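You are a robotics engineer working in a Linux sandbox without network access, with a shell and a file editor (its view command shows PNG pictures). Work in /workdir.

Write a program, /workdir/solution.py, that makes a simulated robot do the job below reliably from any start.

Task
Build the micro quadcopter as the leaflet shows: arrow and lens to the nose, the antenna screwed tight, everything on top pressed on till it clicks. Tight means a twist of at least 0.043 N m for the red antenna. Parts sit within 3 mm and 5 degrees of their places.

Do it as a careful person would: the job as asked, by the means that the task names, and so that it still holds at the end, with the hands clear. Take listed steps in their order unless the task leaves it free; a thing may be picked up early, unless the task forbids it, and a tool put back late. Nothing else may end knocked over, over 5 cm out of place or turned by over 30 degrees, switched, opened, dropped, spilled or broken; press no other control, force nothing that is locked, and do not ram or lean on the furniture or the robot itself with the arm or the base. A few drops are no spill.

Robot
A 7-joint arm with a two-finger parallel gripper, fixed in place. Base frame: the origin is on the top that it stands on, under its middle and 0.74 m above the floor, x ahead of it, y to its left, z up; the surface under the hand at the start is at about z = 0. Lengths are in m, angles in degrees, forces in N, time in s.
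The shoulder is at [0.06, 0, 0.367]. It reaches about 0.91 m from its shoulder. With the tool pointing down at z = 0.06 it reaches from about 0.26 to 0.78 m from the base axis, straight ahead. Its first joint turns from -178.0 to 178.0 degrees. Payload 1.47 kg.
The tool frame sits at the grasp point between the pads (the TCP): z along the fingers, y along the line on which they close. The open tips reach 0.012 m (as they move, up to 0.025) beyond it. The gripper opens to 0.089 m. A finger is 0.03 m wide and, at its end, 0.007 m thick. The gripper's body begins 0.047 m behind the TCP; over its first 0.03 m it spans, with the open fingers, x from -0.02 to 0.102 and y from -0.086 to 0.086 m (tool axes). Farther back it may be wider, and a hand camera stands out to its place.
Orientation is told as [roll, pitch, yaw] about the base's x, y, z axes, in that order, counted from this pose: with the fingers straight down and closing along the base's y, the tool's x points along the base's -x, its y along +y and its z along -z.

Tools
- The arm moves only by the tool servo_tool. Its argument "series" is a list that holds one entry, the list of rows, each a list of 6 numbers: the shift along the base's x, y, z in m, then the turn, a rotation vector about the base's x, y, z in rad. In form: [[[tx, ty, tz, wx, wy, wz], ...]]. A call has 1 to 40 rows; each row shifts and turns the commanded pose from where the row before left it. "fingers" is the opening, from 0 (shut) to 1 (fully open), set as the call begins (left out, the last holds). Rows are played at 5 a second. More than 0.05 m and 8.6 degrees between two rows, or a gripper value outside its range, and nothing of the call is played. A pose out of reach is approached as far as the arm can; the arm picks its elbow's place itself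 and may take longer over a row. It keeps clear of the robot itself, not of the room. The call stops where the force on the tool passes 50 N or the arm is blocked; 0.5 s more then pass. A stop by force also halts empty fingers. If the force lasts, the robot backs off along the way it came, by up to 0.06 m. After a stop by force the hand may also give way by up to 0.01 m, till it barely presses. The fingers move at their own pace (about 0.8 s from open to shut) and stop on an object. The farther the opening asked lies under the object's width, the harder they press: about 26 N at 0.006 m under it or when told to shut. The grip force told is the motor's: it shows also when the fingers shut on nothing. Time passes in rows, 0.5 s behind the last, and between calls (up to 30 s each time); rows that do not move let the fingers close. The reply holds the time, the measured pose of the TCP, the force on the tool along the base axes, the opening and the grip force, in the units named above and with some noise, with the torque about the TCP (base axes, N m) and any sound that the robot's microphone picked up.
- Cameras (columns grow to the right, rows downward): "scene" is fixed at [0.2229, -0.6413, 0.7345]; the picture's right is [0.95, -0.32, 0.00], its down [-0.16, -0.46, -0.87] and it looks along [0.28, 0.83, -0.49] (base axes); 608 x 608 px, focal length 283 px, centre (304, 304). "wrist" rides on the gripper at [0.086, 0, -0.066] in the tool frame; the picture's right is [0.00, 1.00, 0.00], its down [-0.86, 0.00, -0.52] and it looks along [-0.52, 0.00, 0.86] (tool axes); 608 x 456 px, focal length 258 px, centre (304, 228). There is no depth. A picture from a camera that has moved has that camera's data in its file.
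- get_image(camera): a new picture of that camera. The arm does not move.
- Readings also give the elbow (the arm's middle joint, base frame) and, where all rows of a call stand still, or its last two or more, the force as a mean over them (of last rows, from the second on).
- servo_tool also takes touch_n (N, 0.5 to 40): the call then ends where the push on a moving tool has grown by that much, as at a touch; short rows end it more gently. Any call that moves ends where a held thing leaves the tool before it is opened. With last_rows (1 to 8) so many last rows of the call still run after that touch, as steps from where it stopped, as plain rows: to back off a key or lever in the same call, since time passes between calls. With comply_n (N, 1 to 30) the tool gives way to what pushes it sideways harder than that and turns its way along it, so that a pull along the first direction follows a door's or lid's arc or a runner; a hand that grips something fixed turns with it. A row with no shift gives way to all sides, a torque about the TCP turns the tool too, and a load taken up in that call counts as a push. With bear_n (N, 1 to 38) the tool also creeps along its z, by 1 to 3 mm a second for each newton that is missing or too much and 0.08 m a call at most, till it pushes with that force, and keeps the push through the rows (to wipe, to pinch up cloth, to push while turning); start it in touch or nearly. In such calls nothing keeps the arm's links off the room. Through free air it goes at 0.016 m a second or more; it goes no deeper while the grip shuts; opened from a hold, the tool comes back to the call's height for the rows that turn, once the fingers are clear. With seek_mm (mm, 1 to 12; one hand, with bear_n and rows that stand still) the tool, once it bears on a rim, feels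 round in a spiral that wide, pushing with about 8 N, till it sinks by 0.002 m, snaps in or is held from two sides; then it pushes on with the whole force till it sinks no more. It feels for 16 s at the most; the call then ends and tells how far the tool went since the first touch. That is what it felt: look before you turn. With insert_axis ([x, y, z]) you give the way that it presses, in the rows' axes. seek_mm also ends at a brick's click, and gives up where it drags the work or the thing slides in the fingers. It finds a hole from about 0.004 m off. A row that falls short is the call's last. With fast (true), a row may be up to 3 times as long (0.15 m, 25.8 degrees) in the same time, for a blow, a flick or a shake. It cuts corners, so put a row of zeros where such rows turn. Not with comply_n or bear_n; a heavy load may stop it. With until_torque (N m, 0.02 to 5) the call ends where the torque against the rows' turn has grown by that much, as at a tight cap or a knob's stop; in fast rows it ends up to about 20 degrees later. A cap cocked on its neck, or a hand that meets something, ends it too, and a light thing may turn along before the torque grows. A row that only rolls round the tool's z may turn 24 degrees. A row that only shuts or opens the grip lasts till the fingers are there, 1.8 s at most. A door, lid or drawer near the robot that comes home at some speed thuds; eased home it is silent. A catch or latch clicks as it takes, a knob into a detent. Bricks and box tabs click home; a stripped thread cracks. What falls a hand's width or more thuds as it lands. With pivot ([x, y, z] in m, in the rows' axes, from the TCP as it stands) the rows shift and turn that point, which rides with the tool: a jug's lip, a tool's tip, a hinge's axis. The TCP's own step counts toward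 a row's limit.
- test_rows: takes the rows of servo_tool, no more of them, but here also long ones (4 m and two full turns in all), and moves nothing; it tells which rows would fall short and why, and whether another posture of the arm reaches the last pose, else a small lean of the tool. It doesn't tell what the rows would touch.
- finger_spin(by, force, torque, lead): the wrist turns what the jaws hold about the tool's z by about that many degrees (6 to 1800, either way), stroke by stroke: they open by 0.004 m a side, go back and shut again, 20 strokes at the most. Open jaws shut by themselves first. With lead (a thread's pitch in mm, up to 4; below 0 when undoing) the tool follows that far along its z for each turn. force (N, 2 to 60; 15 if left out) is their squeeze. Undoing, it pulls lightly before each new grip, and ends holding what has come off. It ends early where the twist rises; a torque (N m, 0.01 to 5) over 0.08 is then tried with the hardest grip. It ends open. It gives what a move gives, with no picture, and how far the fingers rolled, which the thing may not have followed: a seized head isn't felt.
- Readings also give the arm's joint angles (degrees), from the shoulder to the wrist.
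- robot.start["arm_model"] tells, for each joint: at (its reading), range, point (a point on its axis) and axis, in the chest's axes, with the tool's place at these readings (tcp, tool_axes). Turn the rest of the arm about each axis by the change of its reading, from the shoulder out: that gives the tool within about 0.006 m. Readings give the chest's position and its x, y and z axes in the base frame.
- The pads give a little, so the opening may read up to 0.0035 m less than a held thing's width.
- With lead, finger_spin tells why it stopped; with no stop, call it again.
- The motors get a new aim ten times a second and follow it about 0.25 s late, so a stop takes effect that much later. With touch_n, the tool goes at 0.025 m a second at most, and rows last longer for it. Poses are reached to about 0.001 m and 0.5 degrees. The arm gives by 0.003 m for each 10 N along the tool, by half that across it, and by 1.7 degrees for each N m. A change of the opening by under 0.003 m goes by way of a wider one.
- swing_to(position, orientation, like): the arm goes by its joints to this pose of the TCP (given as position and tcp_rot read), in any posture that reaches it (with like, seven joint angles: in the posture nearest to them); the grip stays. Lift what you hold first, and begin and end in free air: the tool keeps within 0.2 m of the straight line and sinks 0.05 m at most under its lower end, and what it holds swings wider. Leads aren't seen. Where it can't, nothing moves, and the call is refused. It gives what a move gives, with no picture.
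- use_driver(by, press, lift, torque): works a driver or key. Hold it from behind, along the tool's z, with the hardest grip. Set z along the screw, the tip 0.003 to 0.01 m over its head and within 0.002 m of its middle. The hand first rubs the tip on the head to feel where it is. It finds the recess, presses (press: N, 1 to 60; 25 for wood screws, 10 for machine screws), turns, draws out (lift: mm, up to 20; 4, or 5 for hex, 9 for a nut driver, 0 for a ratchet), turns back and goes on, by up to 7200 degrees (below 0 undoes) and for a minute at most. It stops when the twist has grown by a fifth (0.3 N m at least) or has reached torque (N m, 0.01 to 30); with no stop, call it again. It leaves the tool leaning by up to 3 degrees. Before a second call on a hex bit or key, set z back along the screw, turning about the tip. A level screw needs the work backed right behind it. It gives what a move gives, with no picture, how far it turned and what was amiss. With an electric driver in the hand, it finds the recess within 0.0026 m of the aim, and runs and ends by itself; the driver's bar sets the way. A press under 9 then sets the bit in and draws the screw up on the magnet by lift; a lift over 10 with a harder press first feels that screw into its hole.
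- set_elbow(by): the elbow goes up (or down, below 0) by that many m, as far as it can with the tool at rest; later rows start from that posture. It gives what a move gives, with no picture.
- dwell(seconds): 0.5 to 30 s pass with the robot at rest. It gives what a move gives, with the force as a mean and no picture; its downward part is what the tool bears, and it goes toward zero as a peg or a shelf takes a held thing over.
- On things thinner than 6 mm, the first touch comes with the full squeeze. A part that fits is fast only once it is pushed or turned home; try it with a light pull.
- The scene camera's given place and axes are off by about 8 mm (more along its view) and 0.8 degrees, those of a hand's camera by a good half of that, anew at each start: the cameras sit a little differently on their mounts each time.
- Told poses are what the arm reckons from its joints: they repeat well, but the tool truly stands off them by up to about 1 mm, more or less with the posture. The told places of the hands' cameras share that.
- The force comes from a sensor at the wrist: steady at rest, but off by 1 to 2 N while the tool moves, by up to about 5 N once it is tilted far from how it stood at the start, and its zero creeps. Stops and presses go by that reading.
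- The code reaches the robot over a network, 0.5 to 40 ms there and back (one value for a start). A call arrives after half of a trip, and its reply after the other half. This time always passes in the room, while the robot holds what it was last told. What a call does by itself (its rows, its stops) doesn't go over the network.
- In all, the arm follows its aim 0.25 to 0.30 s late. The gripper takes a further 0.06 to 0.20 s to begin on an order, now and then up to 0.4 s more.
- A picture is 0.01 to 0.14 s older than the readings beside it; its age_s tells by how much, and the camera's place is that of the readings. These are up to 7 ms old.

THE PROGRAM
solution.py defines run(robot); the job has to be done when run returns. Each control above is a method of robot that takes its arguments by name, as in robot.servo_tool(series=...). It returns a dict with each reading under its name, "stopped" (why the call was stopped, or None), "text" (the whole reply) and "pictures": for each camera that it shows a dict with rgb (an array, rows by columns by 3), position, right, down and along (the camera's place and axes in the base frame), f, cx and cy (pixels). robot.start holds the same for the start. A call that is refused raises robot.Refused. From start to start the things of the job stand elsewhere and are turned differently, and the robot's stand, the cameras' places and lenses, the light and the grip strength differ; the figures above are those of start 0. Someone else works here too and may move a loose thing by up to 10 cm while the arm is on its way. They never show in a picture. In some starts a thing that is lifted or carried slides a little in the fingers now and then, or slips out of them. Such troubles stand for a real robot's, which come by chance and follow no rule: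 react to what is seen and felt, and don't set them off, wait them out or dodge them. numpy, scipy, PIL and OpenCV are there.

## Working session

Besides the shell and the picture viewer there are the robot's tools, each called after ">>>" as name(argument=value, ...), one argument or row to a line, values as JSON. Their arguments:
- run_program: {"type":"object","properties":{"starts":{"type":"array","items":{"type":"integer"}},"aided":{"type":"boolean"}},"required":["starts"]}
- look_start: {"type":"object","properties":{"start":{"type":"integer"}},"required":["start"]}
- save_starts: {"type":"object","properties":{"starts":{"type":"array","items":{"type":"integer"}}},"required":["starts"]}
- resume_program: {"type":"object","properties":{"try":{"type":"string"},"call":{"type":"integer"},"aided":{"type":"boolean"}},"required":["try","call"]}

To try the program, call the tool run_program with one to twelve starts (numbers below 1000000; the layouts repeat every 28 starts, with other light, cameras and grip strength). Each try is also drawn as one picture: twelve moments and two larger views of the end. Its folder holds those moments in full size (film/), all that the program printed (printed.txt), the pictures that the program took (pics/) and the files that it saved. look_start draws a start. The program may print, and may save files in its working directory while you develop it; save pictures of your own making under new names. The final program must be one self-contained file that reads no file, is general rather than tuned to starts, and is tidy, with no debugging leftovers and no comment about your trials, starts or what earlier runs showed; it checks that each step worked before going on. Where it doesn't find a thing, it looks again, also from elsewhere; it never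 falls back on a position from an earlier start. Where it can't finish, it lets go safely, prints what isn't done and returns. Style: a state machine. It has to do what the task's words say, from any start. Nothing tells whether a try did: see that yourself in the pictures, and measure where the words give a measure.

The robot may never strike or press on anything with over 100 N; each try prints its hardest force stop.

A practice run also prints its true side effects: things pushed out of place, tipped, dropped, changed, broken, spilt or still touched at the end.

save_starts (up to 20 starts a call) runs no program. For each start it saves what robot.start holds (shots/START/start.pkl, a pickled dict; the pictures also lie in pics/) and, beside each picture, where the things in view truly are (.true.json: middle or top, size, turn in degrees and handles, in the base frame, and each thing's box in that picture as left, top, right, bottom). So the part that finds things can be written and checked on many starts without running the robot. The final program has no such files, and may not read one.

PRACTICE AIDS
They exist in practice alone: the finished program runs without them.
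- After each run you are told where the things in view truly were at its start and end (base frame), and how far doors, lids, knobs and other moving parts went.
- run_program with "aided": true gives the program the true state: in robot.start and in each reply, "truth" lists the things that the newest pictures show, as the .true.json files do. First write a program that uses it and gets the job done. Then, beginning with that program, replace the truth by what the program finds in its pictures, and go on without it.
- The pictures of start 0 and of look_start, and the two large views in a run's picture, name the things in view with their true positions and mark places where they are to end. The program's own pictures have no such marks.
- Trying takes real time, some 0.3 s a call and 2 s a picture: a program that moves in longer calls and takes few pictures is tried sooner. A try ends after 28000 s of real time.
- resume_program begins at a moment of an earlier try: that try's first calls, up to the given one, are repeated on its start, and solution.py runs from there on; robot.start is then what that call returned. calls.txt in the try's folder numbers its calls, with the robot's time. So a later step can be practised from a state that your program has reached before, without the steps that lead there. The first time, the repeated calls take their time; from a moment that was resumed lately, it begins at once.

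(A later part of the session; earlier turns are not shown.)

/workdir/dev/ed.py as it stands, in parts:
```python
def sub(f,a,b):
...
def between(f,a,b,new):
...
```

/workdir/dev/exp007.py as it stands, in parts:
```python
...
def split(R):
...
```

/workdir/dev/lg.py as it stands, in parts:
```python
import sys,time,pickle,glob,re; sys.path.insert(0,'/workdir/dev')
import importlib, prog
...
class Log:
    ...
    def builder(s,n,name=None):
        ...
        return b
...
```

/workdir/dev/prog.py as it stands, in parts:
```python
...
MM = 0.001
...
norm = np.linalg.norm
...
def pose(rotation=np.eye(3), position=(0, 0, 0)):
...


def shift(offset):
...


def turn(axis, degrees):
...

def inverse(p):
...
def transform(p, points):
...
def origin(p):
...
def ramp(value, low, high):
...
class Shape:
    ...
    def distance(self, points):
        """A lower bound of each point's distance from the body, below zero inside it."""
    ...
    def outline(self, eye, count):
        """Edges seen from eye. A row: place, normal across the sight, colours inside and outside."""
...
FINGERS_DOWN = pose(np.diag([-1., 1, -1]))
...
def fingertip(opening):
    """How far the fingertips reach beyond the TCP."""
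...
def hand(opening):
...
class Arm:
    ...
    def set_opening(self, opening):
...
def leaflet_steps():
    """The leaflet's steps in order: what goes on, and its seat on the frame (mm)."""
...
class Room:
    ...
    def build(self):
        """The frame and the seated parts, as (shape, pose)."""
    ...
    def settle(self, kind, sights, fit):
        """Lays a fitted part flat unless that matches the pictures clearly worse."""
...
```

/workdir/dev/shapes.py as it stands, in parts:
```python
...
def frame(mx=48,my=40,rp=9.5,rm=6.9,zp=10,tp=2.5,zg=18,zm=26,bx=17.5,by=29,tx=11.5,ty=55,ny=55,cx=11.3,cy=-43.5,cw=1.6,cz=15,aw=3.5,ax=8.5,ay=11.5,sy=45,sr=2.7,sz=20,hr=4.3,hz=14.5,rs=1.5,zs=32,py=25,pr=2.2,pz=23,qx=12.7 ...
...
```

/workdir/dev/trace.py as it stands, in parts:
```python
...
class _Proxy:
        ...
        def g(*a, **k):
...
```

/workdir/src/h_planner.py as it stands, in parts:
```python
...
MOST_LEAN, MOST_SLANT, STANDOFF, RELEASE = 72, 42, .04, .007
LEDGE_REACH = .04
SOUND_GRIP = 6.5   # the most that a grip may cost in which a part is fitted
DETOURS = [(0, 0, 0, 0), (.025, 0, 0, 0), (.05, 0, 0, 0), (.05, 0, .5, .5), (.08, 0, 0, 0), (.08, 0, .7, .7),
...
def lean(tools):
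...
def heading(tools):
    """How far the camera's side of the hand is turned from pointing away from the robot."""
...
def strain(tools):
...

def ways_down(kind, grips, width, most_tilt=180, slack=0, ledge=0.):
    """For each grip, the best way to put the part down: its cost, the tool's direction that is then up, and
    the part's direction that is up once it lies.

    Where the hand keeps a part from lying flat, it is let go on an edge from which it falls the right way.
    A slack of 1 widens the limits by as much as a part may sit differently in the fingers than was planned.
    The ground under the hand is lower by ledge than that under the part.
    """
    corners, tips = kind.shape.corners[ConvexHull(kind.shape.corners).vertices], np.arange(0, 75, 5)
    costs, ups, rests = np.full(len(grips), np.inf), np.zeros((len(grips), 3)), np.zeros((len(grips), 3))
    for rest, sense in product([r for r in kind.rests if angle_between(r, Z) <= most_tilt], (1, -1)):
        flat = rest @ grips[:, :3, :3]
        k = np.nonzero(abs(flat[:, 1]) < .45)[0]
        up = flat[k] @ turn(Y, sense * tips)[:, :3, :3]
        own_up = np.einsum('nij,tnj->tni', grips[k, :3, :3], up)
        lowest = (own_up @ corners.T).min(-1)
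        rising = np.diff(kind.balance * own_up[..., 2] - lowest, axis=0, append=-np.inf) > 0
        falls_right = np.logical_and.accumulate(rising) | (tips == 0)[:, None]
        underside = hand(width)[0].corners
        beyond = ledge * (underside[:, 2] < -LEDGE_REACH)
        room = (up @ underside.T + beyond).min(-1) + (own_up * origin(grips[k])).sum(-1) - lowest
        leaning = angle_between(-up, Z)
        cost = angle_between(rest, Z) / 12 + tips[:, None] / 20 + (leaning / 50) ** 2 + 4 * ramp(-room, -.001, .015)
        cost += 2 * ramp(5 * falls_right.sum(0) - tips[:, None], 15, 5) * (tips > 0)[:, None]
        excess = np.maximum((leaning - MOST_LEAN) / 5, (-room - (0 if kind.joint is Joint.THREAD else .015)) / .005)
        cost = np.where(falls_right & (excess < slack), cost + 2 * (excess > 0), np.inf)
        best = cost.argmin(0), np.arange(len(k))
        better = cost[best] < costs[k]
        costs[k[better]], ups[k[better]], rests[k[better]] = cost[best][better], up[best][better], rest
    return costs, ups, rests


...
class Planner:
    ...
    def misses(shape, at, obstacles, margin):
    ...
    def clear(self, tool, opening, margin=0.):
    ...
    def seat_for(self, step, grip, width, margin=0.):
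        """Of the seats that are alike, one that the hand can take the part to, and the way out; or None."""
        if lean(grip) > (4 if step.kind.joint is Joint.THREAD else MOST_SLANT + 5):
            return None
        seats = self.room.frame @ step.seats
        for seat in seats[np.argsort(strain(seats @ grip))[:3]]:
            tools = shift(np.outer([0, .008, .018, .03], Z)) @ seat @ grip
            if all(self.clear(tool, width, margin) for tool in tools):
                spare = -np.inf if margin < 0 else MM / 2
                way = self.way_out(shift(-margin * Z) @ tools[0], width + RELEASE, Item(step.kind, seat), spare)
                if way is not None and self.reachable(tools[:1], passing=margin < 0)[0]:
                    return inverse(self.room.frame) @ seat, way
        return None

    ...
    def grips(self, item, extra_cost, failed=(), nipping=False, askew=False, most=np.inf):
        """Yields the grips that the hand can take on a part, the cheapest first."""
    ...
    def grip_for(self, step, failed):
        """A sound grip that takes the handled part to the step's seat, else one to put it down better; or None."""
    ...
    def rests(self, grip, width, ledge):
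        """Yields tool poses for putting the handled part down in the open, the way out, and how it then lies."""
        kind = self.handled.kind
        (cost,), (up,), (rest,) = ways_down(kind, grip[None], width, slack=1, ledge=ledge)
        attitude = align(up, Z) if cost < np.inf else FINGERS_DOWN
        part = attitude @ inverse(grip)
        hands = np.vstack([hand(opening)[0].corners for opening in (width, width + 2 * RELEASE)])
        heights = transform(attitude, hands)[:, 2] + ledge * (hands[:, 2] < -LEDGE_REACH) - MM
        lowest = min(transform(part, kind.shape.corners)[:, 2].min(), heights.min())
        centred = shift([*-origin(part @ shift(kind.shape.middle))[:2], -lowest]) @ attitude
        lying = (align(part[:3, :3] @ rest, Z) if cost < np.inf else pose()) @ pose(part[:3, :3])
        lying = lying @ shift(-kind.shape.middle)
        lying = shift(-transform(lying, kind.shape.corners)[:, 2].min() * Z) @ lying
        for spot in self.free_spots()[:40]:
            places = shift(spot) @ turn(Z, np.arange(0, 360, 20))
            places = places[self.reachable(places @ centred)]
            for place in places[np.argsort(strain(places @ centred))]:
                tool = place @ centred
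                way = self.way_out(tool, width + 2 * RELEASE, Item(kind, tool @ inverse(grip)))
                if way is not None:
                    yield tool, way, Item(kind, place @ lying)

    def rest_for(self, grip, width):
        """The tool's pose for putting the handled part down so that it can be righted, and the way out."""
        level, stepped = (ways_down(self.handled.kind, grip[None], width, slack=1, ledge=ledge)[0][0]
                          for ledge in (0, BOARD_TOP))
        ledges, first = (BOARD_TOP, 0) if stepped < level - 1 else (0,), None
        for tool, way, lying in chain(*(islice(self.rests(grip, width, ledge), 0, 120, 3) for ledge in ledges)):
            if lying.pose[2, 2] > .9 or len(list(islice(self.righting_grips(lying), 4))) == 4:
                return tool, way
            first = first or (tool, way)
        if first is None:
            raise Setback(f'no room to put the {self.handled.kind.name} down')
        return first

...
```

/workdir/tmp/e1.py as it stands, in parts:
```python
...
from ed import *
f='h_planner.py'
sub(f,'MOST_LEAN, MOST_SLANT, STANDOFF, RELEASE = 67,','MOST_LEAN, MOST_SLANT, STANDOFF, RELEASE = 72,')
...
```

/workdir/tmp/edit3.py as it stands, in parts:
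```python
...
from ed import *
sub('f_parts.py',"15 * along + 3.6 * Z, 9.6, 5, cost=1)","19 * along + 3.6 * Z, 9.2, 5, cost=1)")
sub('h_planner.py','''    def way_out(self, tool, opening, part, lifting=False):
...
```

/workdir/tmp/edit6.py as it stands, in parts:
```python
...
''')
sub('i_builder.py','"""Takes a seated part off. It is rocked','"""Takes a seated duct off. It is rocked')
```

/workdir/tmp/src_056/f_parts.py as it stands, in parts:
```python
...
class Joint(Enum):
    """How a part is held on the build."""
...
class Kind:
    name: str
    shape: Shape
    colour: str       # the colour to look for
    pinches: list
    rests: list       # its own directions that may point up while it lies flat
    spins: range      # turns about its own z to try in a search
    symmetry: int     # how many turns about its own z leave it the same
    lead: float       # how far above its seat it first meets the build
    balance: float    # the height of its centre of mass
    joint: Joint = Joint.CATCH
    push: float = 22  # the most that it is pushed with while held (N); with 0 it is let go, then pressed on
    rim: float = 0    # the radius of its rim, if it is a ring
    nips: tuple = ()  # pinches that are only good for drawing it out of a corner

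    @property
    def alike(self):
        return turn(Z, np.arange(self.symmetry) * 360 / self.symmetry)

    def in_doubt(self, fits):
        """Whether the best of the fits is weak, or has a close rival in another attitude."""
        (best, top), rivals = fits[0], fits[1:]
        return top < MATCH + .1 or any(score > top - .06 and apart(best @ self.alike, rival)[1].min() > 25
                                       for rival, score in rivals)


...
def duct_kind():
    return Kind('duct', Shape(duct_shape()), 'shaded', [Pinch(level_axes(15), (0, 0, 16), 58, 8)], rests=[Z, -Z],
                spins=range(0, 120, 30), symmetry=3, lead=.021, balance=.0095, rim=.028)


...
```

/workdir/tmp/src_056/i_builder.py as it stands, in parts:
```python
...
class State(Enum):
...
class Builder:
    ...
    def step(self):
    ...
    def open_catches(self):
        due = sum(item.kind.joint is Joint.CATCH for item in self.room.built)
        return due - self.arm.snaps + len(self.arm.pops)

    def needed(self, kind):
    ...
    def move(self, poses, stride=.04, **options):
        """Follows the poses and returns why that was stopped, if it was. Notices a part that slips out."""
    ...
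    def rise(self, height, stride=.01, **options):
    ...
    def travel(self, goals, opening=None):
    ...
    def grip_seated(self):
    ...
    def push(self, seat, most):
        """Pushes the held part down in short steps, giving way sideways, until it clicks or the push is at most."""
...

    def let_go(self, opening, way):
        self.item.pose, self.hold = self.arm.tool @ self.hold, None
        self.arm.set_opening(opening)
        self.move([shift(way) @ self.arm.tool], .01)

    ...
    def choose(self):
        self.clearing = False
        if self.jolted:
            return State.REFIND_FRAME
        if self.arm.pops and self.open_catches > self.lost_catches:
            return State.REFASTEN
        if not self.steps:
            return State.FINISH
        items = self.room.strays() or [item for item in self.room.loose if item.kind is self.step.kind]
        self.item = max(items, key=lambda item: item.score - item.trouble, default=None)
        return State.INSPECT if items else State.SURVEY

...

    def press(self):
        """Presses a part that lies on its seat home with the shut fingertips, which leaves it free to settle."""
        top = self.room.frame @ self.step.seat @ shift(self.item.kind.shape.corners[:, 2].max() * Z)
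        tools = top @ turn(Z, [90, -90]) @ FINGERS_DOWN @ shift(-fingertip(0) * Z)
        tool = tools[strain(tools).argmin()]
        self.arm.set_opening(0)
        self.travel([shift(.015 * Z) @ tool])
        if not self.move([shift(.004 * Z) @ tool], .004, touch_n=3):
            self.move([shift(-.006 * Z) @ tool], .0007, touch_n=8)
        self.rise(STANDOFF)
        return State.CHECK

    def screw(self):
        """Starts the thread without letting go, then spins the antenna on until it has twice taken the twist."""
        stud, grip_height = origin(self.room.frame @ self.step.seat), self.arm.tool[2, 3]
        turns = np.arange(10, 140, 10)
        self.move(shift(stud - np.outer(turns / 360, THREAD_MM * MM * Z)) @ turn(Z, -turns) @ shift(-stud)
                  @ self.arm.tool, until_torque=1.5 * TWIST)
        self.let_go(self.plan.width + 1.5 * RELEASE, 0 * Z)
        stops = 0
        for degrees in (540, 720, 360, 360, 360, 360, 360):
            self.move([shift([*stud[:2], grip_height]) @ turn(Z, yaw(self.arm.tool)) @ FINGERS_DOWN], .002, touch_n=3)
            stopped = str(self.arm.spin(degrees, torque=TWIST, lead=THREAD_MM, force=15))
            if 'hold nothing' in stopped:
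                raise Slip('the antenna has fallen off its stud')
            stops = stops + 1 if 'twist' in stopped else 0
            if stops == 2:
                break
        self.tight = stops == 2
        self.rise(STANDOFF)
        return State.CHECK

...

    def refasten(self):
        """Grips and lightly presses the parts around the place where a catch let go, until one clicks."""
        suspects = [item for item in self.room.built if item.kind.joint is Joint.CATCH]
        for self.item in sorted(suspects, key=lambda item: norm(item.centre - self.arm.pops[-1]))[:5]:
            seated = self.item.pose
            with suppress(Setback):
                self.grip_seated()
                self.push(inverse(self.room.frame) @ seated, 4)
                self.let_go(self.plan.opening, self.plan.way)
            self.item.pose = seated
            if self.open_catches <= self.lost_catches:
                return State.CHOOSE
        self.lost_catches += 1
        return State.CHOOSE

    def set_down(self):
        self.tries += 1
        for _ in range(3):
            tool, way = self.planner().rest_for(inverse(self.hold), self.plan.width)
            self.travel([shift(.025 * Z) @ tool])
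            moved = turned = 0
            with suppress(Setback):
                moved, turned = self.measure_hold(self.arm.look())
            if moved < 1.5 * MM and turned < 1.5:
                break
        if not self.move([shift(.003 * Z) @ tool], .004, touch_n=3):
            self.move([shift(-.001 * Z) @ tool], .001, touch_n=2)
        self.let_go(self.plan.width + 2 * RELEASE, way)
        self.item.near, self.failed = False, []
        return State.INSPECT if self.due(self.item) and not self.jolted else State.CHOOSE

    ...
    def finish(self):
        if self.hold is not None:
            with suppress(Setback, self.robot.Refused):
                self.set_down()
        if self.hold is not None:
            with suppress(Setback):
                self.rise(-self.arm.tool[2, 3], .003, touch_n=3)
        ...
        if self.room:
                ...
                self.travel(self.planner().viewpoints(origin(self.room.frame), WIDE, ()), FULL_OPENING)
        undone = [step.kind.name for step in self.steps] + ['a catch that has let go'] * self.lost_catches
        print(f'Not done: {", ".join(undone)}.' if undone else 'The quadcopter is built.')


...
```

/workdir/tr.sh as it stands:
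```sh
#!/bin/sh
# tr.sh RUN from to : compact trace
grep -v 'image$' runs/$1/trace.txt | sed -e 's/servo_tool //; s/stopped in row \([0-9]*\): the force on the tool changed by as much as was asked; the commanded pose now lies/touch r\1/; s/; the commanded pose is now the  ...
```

```bash
cd /workdir && export OMP_NUM_THREADS=1 OPENBLAS_NUM_THREADS=1 && time python tmp/p2.py; ./tr.sh 056_start132 280 312 190
```

```text
0.1 flight controller frame 055_start129 61 1 
0.1 flight controller frame 055_start131 63 4 
0.3 flight controller frame 056_start134 63 1 
0.4 flight controller frame 050_start123 61 11 
0.6 flight controller frame 055_start147 124 1 
0.6 orange propeller duct 055_start127 354 10 
0.7 flight controller frame 056_start139 66 0 
0.7 camera frame 056_start132 93 1 
0.7 flight controller frame 056_start141 61 1 
0.8 flight controller frame 055_start133 61 1 
0.9 flight controller frame 056_start143 60 1 
1.1 flight controller frame 050_start117 62 1 
1.1 flight controller frame 056_start136 56 1 
1.1 flight controller frame 055_start125 62 0 
1.1 camera frame 055_start147 158 12 
1.2 flight controller frame 050_start113 61 1 
1.2 flight controller frame 055_start124 60 0 
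1.2 green propeller duct 050_start120 407 11 
1.2 flight controller frame 050_start112 61 0 
1.2 flight controller frame 050_start111 71 1 
1.3 green propeller duct 050_start111 395 10 
1.3 orange propeller duct 056_start143 465 10 
1.3 flight controller frame 056_start140 71 1 
1.3 orange propeller duct 050_start111 367 11 
1.3 flight controller frame 050_start119 62 0 
1.4 flight controller frame 056_start138 62 0 
1.4 orange propeller duct 050_start111 478 1 
1.4 green propeller duct 055_start127 382 1 
1.4 green propeller duct 056_start136 376 11 
1.5 duct antenna 050_start114 262 0 
1.5 flight controller frame 056_start144 83 1 
1.5 green propeller duct 050_start114 375 11 
419
battery [3.72 4.12 4.63 5.14 6.13]
camera [0.71 1.52 1.67 2.28 2.62]
cover [3.82 4.15 5.12 5.84 6.13]
duct [ 1.46  3.74  4.77  6.93 10.  ]
flight controller [0.05 0.51 1.   1.34 1.63]
green propeller [1.2  1.59 1.88 2.26 2.72]
orange propeller [0.64 1.6  1.85 2.17 2.48]
  #281 t=507.1 32 {fingers: 1.0} p=[0.2453,0.1348,0.0879] rot=[-19.6,3.5,-45.6] F=[0.3,-0.5,0.8] w=0.0888 g=0.1 j=[39,4,-3,160,1,36,-100]
  #284 t=513.3 19 {fingers: 1.0} p=[0.2545,0.1308,0.0851] rot=[-4.3,-19.5,-134.4] F=[0.3,-0.6,0.7] w=0.0888 g=0.0 j=[49,6,-15,159,4,35,-14]
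  #287 t=522.1 28 {fingers: 1.0} p=[0.2444,0.1229,0.0897] rot=[9.2,18.0,61.3] F=[0.3,-0.6,0.9] w=0.0888 g=0.2 j=[54,4,-20,161,2,36,152]
== grip #288 t=522.1 tries=0 built=7 duct (225.3,111.3,0.0) tilt 0.0 yaw -7.2 score 0.70
  grip_for 0.9s direct=True w=58.0 open=69.0 lean=30 slant=30 heading=-97 at=[  6.6 -11.5  27. ]
  #289 t=527.4 1 {fingers: 0.776} p=[0.2445,0.123,0.0896] rot=[9.2,18.0,61.4] F=[0.4,-0.4,0.9] w=0.0688 g=0.0 j=[54,4,-20,161,2,36,152]
  #291 t=532.2 19 p=[0.2319,0.0999,0.0666] rot=[-0.2,-30.0,112.7] F=[0.6,0.9,-0.1] w=0.0688 g=0.0 j=[86,20,-69,168,83,49,4]
  confirm True (225.3,111.3,0.0) tilt 0.0 yaw -7.5
  #294 t=534.9 8 {touch_n: 4} p=[0.2307,0.1001,0.0267] rot=[0.0,-30.1,112.6] F=[1.0,1.0,-0.1] w=0.0688 g=0.1 j=[73,35,-52,164,96,57,-6]
  #295 t=536.5 1 {fingers: 0.0} p=[0.2306,0.1001,0.0267] rot=[0.0,-30.0,112.6] F=[0.8,0.8,0.0] w=0.0581 g=27.7 j=[73,35,-52,164,96,57,-6]
  #296 t=538.0 5 p=[0.2306,0.0992,0.0669] rot=[0.0,-30.0,112.6] F=[0.7,1.1,-0.3] w=0.0581 g=27.8 j=[86,19,-69,168,83,48,4]
  hold moved 0.18 turned 0.9 score 0.61 part (226.0,110.6,40.1) tilt 0.9 yaw -7.5
== seat #297 t=538.0 tries=0 built=7 duct (225.3,111.3,0.0) tilt 0.0 yaw -7.5 score 0.70
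  #298 t=539.9 set_elbow  {by: 0.3} p=[0.2303,0.0992,0.0669] rot=[-0.1,-30.0,112.6] F=[0.8,0.8,-0.5] w=0.0581 g=27.9 j=[43,7,-29,169,75,34,7]
  #300 t=543.3 14 p=[0.4322,0.2265,0.0964] rot=[1.2,-30.5,119.2] F=[0.7,0.8,-0.2] w=0.0581 g=28.0 j=[39,27,-19,127,55,49,36]
  hold moved 0.18 turned 0.8 score 0.67 part (425.9,237.2,69.7) tilt 1.1 yaw -0.3
  frame (375.4,279.7,26.0) tilt 0.0 yaw -0.3
  #302 t=544.9 3 {touch_n: 3} p=[0.4313,0.2271,0.0868] rot=[-0.2,-30.1,120.0] F=[1.1,0.5,-0.4] w=0.0581 g=28.1 j=[39,28,-18,128,57,47,34]
  #303 t=549.6 21 {touch_n: 3} p=[0.4307,0.2268,0.0659] rot=[-0.2,-30.1,119.9] F=[1.0,0.6,-0.4] w=0.0581 g=27.6 j=[38,31,-17,127,60,46,31]
  #304 t=550.3 1 p=[0.4309,0.2268,0.0652] rot=[-0.2,-30.1,120.0] F=[1.0,0.8,0.3] w=0.0581 g=28.1 j=[38,31,-17,127,60,46,31]
  #305 t=551.0 1 p=[0.4309,0.2268,0.0652] rot=[-0.2,-30.1,120.0] F=[0.9,0.7,0.3] w=0.0581 g=27.6 j=[38,31,-17,127,60,46,31]
  #306 t=551.7 1 p=[0.4312,0.2271,0.0641] rot=[-0.2,-30.2,119.9] F=[1.7,1.5,-0.4] w=0.0581 g=27.7 j=[38,31,-17,127,60,46,31] HEARD snap
  pressed clicked=True height 0.3
  #307 t=552.8 1 {fingers: 0.731} p=[0.4309,0.227,0.0639] rot=[-0.2,-30.2,119.9] F=[0.9,1.0,-0.2] w=0.0648 g=0.0 j=[38,31,-17,127,60,46,31] HEARD pop
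  #308 t=554.1 4 p=[0.431,0.2266,0.1037] rot=[-0.2,-30.1,119.9] F=[0.9,0.6,-0.2] w=0.0648 g=0.1 j=[39,25,-19,129,55,48,36]
== check #308 t=554.1 tries=0 built=7 duct (425.4,237.9,37.3) tilt 0.1 yaw -0.3 score 0.70
  on_seat True clicked=True score 0.84 off (0.4,-0.1,0.9) tilt 0.3 yaw -0.1
== choose #309 t=554.1 tries=0 built=8 
== refasten #309 t=554.1 tries=0 built=8 
  #310 t=556.1 1 {fingers: 0.832} p=[0.4312,0.2269,0.1035] rot=[-0.2,-30.2,119.9] F=[0.8,0.6,-0.3] w=0.0736 g=0.0 j=[39,25,-19,129,55,48,36]
  #312 t=559.9 16 p=[0.4256,0.2384,0.1058] rot=[0.0,-0.1,-165.4] F=[-0.1,0.1,0.0] w=0.0736 g=0.1 j=[56,20,-22,136,16,27,6]
real	0m31.382s
user	0m29.386s
sys	0m1.820s
```

```bash
cd /workdir && export OMP_NUM_THREADS=1 OPENBLAS_NUM_THREADS=1 && cat > tmp/e2.py <<'EOF'
import sys; sys.path.insert(0,'/workdir/dev')
from ed import *
f='h_planner.py'
sub(f,'''LEDGE_REACH = .04
''','')
sub(f,'''def ways_down(''','''def overhang(corners, ledge):
    """How much lower the ground is under each corner of the hand, with its body held out beyond a ledge."""
    return ledge * (corners[:, 2] < -.04)


def ways_down(''')
sub(f,'''    The ground under the hand is lower by ledge than that under the part.
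''','')
sub(f,'''        underside = hand(width)[0].corners
        beyond = ledge * (underside[:, 2] < -LEDGE_REACH)
        room = (up @ underside.T + beyond).min(-1) + (own_up * origin(grips[k])).sum(-1) - lowest
''','''        underside = (up @ outline.T + overhang(outline, ledge)).min(-1)
        room = underside + (own_up * origin(grips[k])).sum(-1) - lowest
''')
sub(f,'''    corners, tips = kind.shape.corners[ConvexHull(kind.shape.corners).vertices], np.arange(0, 75, 5)
''','''    corners, outline = kind.shape.corners[ConvexHull(kind.shape.corners).vertices], hand(width)[0].corners
    tips = np.arange(0, 75, 5)
''')
sub(f,'''        cost += 2 * ramp(5 * falls_right.sum(0) - tips[:, None], 15, 5) * (tips > 0)[:, None]
''','''        short_of_balance = 5 * falls_right.sum(0) - tips[:, None]
        cost += 2 * ramp(short_of_balance, 15, 5) * (tips > 0)[:, None]
''')
sub(f,'''ledge * (hands[:, 2] < -LEDGE_REACH) - MM''','''overhang(hands, ledge) - MM''')
sub(f,'''        """The tool's pose for putting the handled part down so that it can be righted, and the way out."""
''','''        """The tool's pose for putting the handled part down so that it can be righted, and the way out.

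        A hand that hangs lower than the part is kept beyond the board's edge, if it can be.
        """
''')
sub(f,'''            if all(self.clear(tool, width, margin) for tool in tools):
''','''            if (all(self.clear(tool, width, margin) for tool in tools)
                    and self.misses(hand(width + RELEASE)[0], tools[0], self.obstacles, step.kind.berth + margin)):
''')
f='f_parts.py'
sub(f,'''    nips: tuple''','''    berth: float = 0  # an extra gap that the fingers keep from the build as they let it go
    nips: tuple''')
sub(f,'''balance=.0095, rim=.028)''','''balance=.0095, rim=.028, berth=.0025)''')
f='i_builder.py'
between(f,'''    def press(self):''','''    def screw(self):''','''    def press(self):
        """Presses a part that lies on its seat home with the shut fingertips, which leaves it free to settle."""
        self.press_on(self.room.frame @ self.step.seat)
        return State.CHECK

''')
sub(f,'''    def let_go(self, opening, way):''','''    def press_on(self, seated):
        """Presses lightly on top of the part at this pose with the shut fingertips; returns whether there is room."""
        top = seated @ shift(self.item.kind.shape.corners[:, 2].max() * Z)
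        tools = top @ turn(Z, [90, -90, 0, 180]) @ FINGERS_DOWN @ shift(-fingertip(0) * Z)
        planner, costs = self.planner(), strain(tools) + (0, 0, 2, 2)
        tool = next((tool for tool in tools[costs.argsort()] if planner.clear(tool, 0, -MM)), None)
        if tool is None:
            return False
        self.arm.set_opening(0)
        self.travel([shift(.015 * Z) @ tool])
        if not self.move([shift(.004 * Z) @ tool], .004, touch_n=3):
            self.move([shift(-.006 * Z) @ tool], .0007, touch_n=8)
        self.rise(STANDOFF)
        return True

    def let_go(self, opening, way):''')
between(f,'''    def refasten(self):''','''    def set_down(self):''','''    def refasten(self):
        """Lightly presses the parts around the place where a catch let go, until none is open."""
        suspects, pops = [item for item in self.room.built if item.kind.joint is Joint.CATCH], len(self.arm.pops)
        for self.item in sorted(suspects, key=lambda item: norm(item.centre - self.arm.pops[-1])):
            seated = self.item.pose
            with suppress(Setback):
                if self.item.kind.rim or not self.press_on(seated):
                    self.grip_seated()
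                    self.push(inverse(self.room.frame) @ seated, 4)
                    self.let_go(self.plan.opening, self.plan.way)
            self.item.pose = seated
            if self.open_catches <= self.lost_catches:
                return State.CHOOSE
        self.tries += 4
        self.lost_catches += len(self.arm.pops) == pops
        return State.CHOOSE

''')
EOF
python tmp/e2.py && ./build.sh && cat > tmp/t_berth.py <<'EOF'
import sys; sys.path.insert(0,'/workdir/dev')
from lg import *
for d in sorted(glob.glob('/workdir/runs/056*')):
    L=Log(d.split('/')[-1])
    for e in L.states:
        if e[1]!='grip': continue
        b=L.builder(e[2],'grip')
        if not b.item.kind.rim: continue
        out=[]
        for berth in (0,.0025):
            b.item.kind.berth=berth; t=time.time()
            P=b.planner(); g=P.grip_for(b.step,b.failed)
            s=P.seat_for(b.step,g.tool,g.width,-1.5*MM) if g and g.direct else None
            gap=np.nan
            if s:
                T=b.room.frame@s[0]@g.tool
                gap=min(hand(g.width+RELEASE)[0].distance(transform(inverse(T)@at,sh.cloud)).min() for sh,at in b.room.build())
            out.append(f'direct {g.direct} slant {lean(g.tool):.0f} head {heading(b.item.pose@g.tool):.0f} gap {gap*1e3:.1f}' if g else 'none')
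        if out[0]!=out[1]: print(d[-12:],e[2],*out,sep=' | ',flush=True)
EOF
time python tmp/t_berth.py; cat dev/resume.py
```

```text
056_start132 | 288 | direct True slant 30 head -97 gap 1.8 | direct True slant 30 head -83 gap 7.1
056_start142 | 248 | direct True slant 0 head 33 gap 1.2 | direct True slant 0 head 33 gap 8.4
056_start144 | 338 | direct True slant 20 head 4 gap 2.1 | direct True slant 20 head 19 gap 13.3
# python dev/resume.py RUNGLOB:N[:until] ... [+extra.py]  -> solution.py that resumes whichever snapshot matches the start pose
import sys,base64,os; os.system('/workdir/build.sh'); sys.path.insert(0,'/workdir/dev')
from lg import *
R=[]; extra=''
for a in sys.argv[1:]:
    if a[0]=='+': extra=open(a[1:]).read(); continue
    name,n,*until=a.split(':'); L=Log(name); e=L.state(int(n))
    R.append((e[1],e[2],e[3],L.start,*map(int,until))); print('resume',L.dir,'call',e[2],e[1])
s=open('/workdir/dev/prog.py').read()+open('/workdir/dev/trace.py').read()
s+=f'''
import base64
_ALL = pickle.loads(base64.b64decode({base64.b64encode(pickle.dumps(R))!r}))
_run = run
def run(robot):
    global RESUME
    if 'position' not in robot.start: robot.start = robot.dwell(seconds=.5)
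    RESUME = min(_ALL, key=lambda r: norm(origin(r[2]['tool']) - robot.start['position']))
    _run(robot)
'''+extra
open('/workdir/solution.py','w').write(s)
real	1m28.675s
user	1m23.780s
sys	0m4.450s
```

```bash
cd /workdir && export OMP_NUM_THREADS=1 OPENBLAS_NUM_THREADS=1 && cat > tmp/e3.py <<'EOF'
import sys; sys.path.insert(0,'/workdir/dev')
from ed import *
f='i_builder.py'
sub(f,'''        due = sum(item.kind.joint is Joint.CATCH for item in self.room.built)
        return due - self.arm.snaps + len(self.arm.pops)
''','''        """How many catches were heard letting go, and not taking hold again."""
        fitted = sum(step.kind.joint is Joint.CATCH for step in leaflet_steps() if step not in self.steps)
        return len(self.arm.pops) - max(self.arm.snaps - fitted, 0)
''')
sub(f,'''        if self.arm.pops and self.open_catches > self.lost_catches:''','''        if self.open_catches > self.lost_catches:''')
sub(f,'''['a catch that has let go'] * self.lost_catches''','''['a catch that has let go'] * self.open_catches''')
EOF
python tmp/e3.py && grep -n "_restore" -A22 dev/trace.py | head -60; python dev/resume.py 056_start132:309:8
```

```text
38:def _restore(b, s):
39-    ALL = leaflet_steps(); kinds = {st.kind.name: st.kind for st in ALL}; it = lambda t: Item(kinds[t[0]], *t[1:])
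40-    b.arm.mount, b.arm.told_mount, b.arm.gains = s['mount'], s['told'], s['gains']
41-    b.hold, b.failed, b.tries, b.surveys = s['hold'], s['failed'], s['tries'], s['surveys']
42-    if 'snaps' in s:
43-        b.snaps, b.arm.snaps, b.arm.pops, b.tight, b.lost_catches = s['snaps']; b.steps = [ALL[i] for i in s['steps']]
44-    b.plan = s['plan'] and Grip(**{'held': s['plan']['tool'], 'lift': s['plan']['way'], **s['plan']})
45-    if s['room']:
46-        q = s['room']; b.room = r = Room(q['frame']); r.jig, r.leaflet = q['jig'], q['leaflet']
47-        if isinstance(q['built'], int):
48-            r.built = [Item(st.kind, r.frame @ st.seat) for st in ALL[:q['built']]]; b.steps = ALL[q['built']:]
49-            b.snaps = b.arm.snaps = sum(i.kind.joint is Joint.CATCH for i in r.built)
50-        else:
51-            r.built = [it(t) for t in q['built']]
52-        r.loose, r.dismissed = [it(t) for t in q['loose']], [it(t) for t in q['dismissed']]
53-        b.item = None if s['item'] is None else r.loose[s['item']]
54-def run(robot):
55-    tf, lf = open('trace.txt', 'w'), open('log.pkl', 'wb')
56-    def out(s): tf.write(s + '\n'); tf.flush()
57-    def log(*a): pickle.dump(a, lf); lf.flush()
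58-    px = _Proxy(robot, out, RESUME[1] if RESUME else 0)
59-    if RESUME:
60-        px.start = {**RESUME[3], **{k: v for k, v in robot.start.items() if k not in ('pictures', 'arm_model')}}
--
68:        b.arm.reading = now; b.arm.aim = b.arm.tool; _restore(b, RESUME[2])
69-    def wrap(cls, name, before=None, after=None):
70-        f = getattr(cls, name)
71-        def g(*a, **k):
72-            t = time.process_time()
73-            if before: before(*a, **k)
74-            try:
75-                r = f(*a, **k)
76-            except Setback as e:
77-                out(f'  !! {name}: {e}'); raise
78-            if after: after(r, time.process_time() - t, *a, **k)
79-            return r
80-        setattr(cls, name, g)
81-    for st in State:
82-        n = st.name.lower()
83-        def before(s, n=n):
84-            out(f"== {n} #{px.n} t={px.clock} tries={s.tries} built={len(s.room.built) if s.room else 0} " + (f'{s.item.kind.name} {_fmt(s.item.pose)} score {s.item.score:.2f}' if s.item else ''))
85-            log('state', n, px.n, _snap(s))
86-        wrap(Builder, n, before)
87-    wrap(Builder, 'straighten', before=lambda s: out(f"  !! straighten {s.arm.reading['joint angles']} vs {s.arm.kinematics.solve(s.arm.tool[None])[0][0].round()}"))
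88-    wrap(Builder, 'push', after=lambda r, t, s, seat, most: out(f'  pressed clicked={s.clicked} height {s.height_over(seat)*1e3:.1f}'))
89-    wrap(Arm, 'look', after=lambda v, t, s: log('view', px.n, v.tool, v.opening, v.mount, s.gains, v.focal, v.centre))
90-    seen = []
resume /workdir/runs/056_start132 call 309 refasten
```

>>> resume_program(
  try="056_start132",
  call=309,
)

```text
start 132: the program ran to its end; ended at 582 s after 21 calls; force stops 0; side effects: none; picture: runs/058_start132/film.png
truly, at the start (base frame, m): green flight controller middle [0.632, 0.131, 0.017], turned -128.0 degrees; blue camera middle [0.649, 0.354, 0.028], turned -108.0 degrees; yellow cover middle [0.509, 0.211, 0.031], turned -95.0 degrees; slim purple battery middle [0.495, 0.118, 0.01], turned 110.0 degrees; red antenna middle [0.166, 0.174, 0.048], turned 26.0 degrees; white duct middle [0.225, 0.111, 0.011], turned -8.0 degrees; white duct middle [0.342, 0.122, 0.022], turned -109.0 degrees; white duct middle [0.192, 0.308, 0.029], turned -131.0 degrees; white duct middle [0.491, 0.282, 0.029], turned -176.0 degrees; orange propeller middle [0.596, 0.23, 0.025], turned 94.0 degrees; orange propeller middle [0.41, 0.109, 0.007], turned 55.0 degrees; green propeller middle [0.672, 0.23, 0.006], turned -90.0 degrees; green propeller middle [0.726, 0.358, 0.007], turned 138.0 degrees; carbon frame middle [0.375, 0.28, 0.042], turned 0.0 degrees
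truly, at the end (base frame, m): blue camera middle [0.375, 0.228, 0.047], turned 0.0 degrees; yellow cover middle [0.375, 0.28, 0.05], turned 0.0 degrees; slim purple battery middle [0.375, 0.28, 0.066], turned -1.0 degrees; red antenna middle [0.375, 0.327, 0.072], turned 0.0 degrees; white duct middle [0.425, 0.238, 0.048], turned 0.0 degrees; white duct middle [0.342, 0.121, 0.022], turned -108.0 degrees; white duct middle [0.325, 0.238, 0.048], turned 120.0 degrees; white duct middle [0.325, 0.322, 0.048], turned 120.0 degrees; orange propeller middle [0.596, 0.23, 0.025], turned 94.0 degrees; orange propeller middle [0.41, 0.109, 0.007], turned 55.0 degrees; green propeller middle [0.672, 0.23, 0.006], turned -90.0 degrees; green propeller middle [0.726, 0.358, 0.007], turned 138.0 degrees; carbon frame middle [0.375, 0.28, 0.042], turned 0.0 degrees; blue jig board middle [0.375, 0.28, 0.017], turned 0.0 degrees; quadcopter leaflet middle [0.373, 0.56, 0.133], turned 2.0 degrees
Not done: duct, orange propeller, green propeller, green propeller, orange propeller.
clock 582.4 calls 330 cpu 2 rss 270
```

```bash
cd /workdir && ./tr.sh 058_start132 300 340 190
```

```text
== refasten #309 t=0 tries=0 built=8 
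  #310 t=556.2 1 {fingers: 0.832} p=[0.4311,0.227,0.1036] rot=[-0.2,-30.2,119.9] F=[0.8,0.9,-0.3] w=0.0736 g=0.0 j=[39,25,-19,129,55,48,36]
  #312 t=560.0 16 p=[0.4259,0.2368,0.1056] rot=[0.0,0.1,-165.3] F=[0.1,0.2,0.1] w=0.0736 g=0.0 j=[56,20,-21,136,16,26,6]
  #314 t=562.1 8 {touch_n: 4} p=[0.4259,0.2372,0.066] rot=[0.0,0.1,-165.4] F=[0.1,0.1,0.5] w=0.0736 g=0.0 j=[52,27,-17,134,21,21,3]
  #315 t=563.7 1 {fingers: 0.0} p=[0.4259,0.2376,0.066] rot=[-0.1,-0.1,-165.3] F=[0.8,0.2,0.5] w=0.0581 g=27.3 j=[52,27,-17,134,21,21,3]
  #316 t=564.4 1 p=[0.4259,0.2376,0.066] rot=[-0.1,-0.1,-165.3] F=[-0.4,-0.5,2.8] w=0.0581 g=27.2 j=[52,27,-16,134,21,21,3]
  #317 t=565.1 1 p=[0.4259,0.2376,0.066] rot=[-0.1,0.0,-165.3] F=[-0.3,0.2,4.5] w=0.0581 g=28.2 j=[52,27,-16,134,21,21,3]
  #318 t=565.8 1 p=[0.4259,0.2376,0.066] rot=[-0.1,0.0,-165.3] F=[0.0,0.3,4.5] w=0.0581 g=27.4 j=[52,27,-16,134,21,21,3]
  #319 t=566.5 1 p=[0.4259,0.2376,0.0659] rot=[-0.1,0.0,-165.3] F=[-0.9,-0.5,6.9] w=0.0581 g=27.4 j=[52,27,-16,134,21,21,3]
  #320 t=567.2 1 p=[0.4259,0.2377,0.066] rot=[-0.1,-0.1,-165.3] F=[-0.6,-0.4,3.2] w=0.0581 g=27.9 j=[52,27,-16,134,21,21,3]
  pressed clicked=False height -0.0
  #321 t=568.4 1 {fingers: 0.832} p=[0.4259,0.2377,0.0659] rot=[-0.1,-0.1,-165.3] F=[-0.1,0.0,0.2] w=0.074 g=0.1 j=[52,27,-16,134,21,21,3]
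  #322 t=569.9 5 p=[0.4261,0.2375,0.1057] rot=[-0.1,0.0,-165.3] F=[0.1,0.3,0.2] w=0.074 g=0.1 j=[55,20,-21,136,16,27,7]
  #323 t=571.4 1 {fingers: 0.0} p=[0.4261,0.2374,0.1055] rot=[-0.1,0.0,-165.3] F=[-0.3,0.5,-0.2] w=0.0 g=22.5 j=[55,20,-21,136,16,27,7]
  #325 t=574.6 13 p=[0.3756,0.2331,0.0954] rot=[0.0,-0.2,-90.5] F=[0.3,0.2,0.4] w=0.0 g=21.9 j=[50,15,-12,145,8,21,-59]
  #326 t=575.7 3 {touch_n: 3} p=[0.3756,0.2333,0.0844] rot=[0.0,-0.2,-90.5] F=[-0.2,0.2,0.2] w=0.0 g=22.8 j=[49,17,-11,145,9,19,-60]
  #327 t=578.3 15 {touch_n: 8} p=[0.3761,0.2327,0.0807] rot=[0.0,-0.2,-90.5] F=[-0.5,0.1,0.9] w=0.0 g=22.2 j=[48,18,-10,144,10,18,-60] STOP touch r10 on the rows line,as far along as the too
  #328 t=579.8 5 p=[0.3752,0.2329,0.1209] rot=[0.1,-0.2,-90.5] F=[0.1,0.4,-0.1] w=0.0 g=22.0 j=[50,10,-13,145,5,25,-56]
== finish #328 t=579.8 tries=0 built=8 camera (375.2,233.2,37.0) tilt 0.0 yaw -0.3 score 0.66
  #330 t=582.4 10 {fingers: 1.0} p=[0.3996,0.364,0.2401] rot=[0.0,-0.1,-104.9] F=[0.0,0.0,0.3] w=0.0888 g=0.1 j=[54,11,-7,118,2,51,-29]
```

```bash
cd /workdir && export OMP_NUM_THREADS=1 OPENBLAS_NUM_THREADS=1 && grep "#327" runs/058_start132/trace.txt && cat > tmp/e4.py <<'EOF'
import sys; sys.path.insert(0,'/workdir/dev')
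from ed import *
f='i_builder.py'
sub(f,'''        planner, costs = self.planner(), strain(tools) + (0, 0, 2, 2)
        tool = next((tool for tool in tools[costs.argsort()] if planner.clear(tool, 0, -MM)), None)
''','''        planner, tools = self.planner(), tools[np.argsort(strain(tools) + (0, 0, 2, 2))]
        tool = next((tool for margin in (MM, -MM) for tool in tools if planner.clear(tool, 0, margin)), None)
''')
EOF
python tmp/e4.py && ./mk.sh && cat > tmp/t_press.py <<'EOF'
import sys; sys.path.insert(0,'/workdir/dev')
from lg import *
L=Log('056_start135')
for st in ('press','finish'):
    e=[e for e in L.states if e[1]==st][-1]; b=L.builder(e[2],st)
    for item in ([b.item] if st=='press' else b.room.built):
        b.item=item; seated=b.room.frame@b.step.seat if st=='press' else item.pose
        top = seated @ shift(item.kind.shape.corners[:, 2].max() * Z)
        tools = top @ turn(Z, [90, -90, 0, 180]) @ FINGERS_DOWN @ shift(-fingertip(0) * Z)
        P=b.planner()
        print(st,item.kind.name,[[int(P.clear(t,0,m)) for t in tools] for m in (MM,-MM)])
EOF
python tmp/t_press.py
```

```text
  #327 t=578.3 servo_tool 15 {'touch_n': 8} p=[0.3761, 0.2327, 0.0807] rot=[0.0, -0.2, -90.5] F=[-0.5, 0.1, 0.9] w=0.0 g=22.2 j=[48, 18, -10, 144, 10, 18, -60] STOP stopped in row 10: the force on the tool changed by as much as was asked; the commanded pose now lies on the row's line, as far along as the tool got HEARD snap
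press battery [[1, 1, 1, 1], [1, 1, 1, 1]]
finish flight controller [[0, 0, 0, 0], [0, 0, 0, 0]]
finish camera [[0, 0, 1, 1], [1, 1, 1, 1]]
finish cover [[0, 0, 0, 0], [0, 0, 0, 0]]
finish battery [[1, 1, 1, 1], [1, 1, 1, 1]]
finish antenna [[1, 1, 1, 1], [1, 1, 1, 1]]
finish duct [[0, 0, 0, 0], [0, 0, 0, 0]]
finish duct [[0, 0, 0, 0], [0, 0, 0, 0]]
finish duct [[0, 0, 0, 0], [0, 0, 0, 0]]
finish duct [[0, 0, 0, 0], [0, 0, 0, 0]]
finish orange propeller [[1, 1, 1, 1], [1, 1, 1, 1]]
finish green propeller [[1, 1, 1, 1], [1, 1, 1, 1]]
finish green propeller [[1, 1, 1, 1], [1, 1, 1, 1]]
finish orange propeller [[1, 1, 1, 1], [1, 1, 1, 1]]
```

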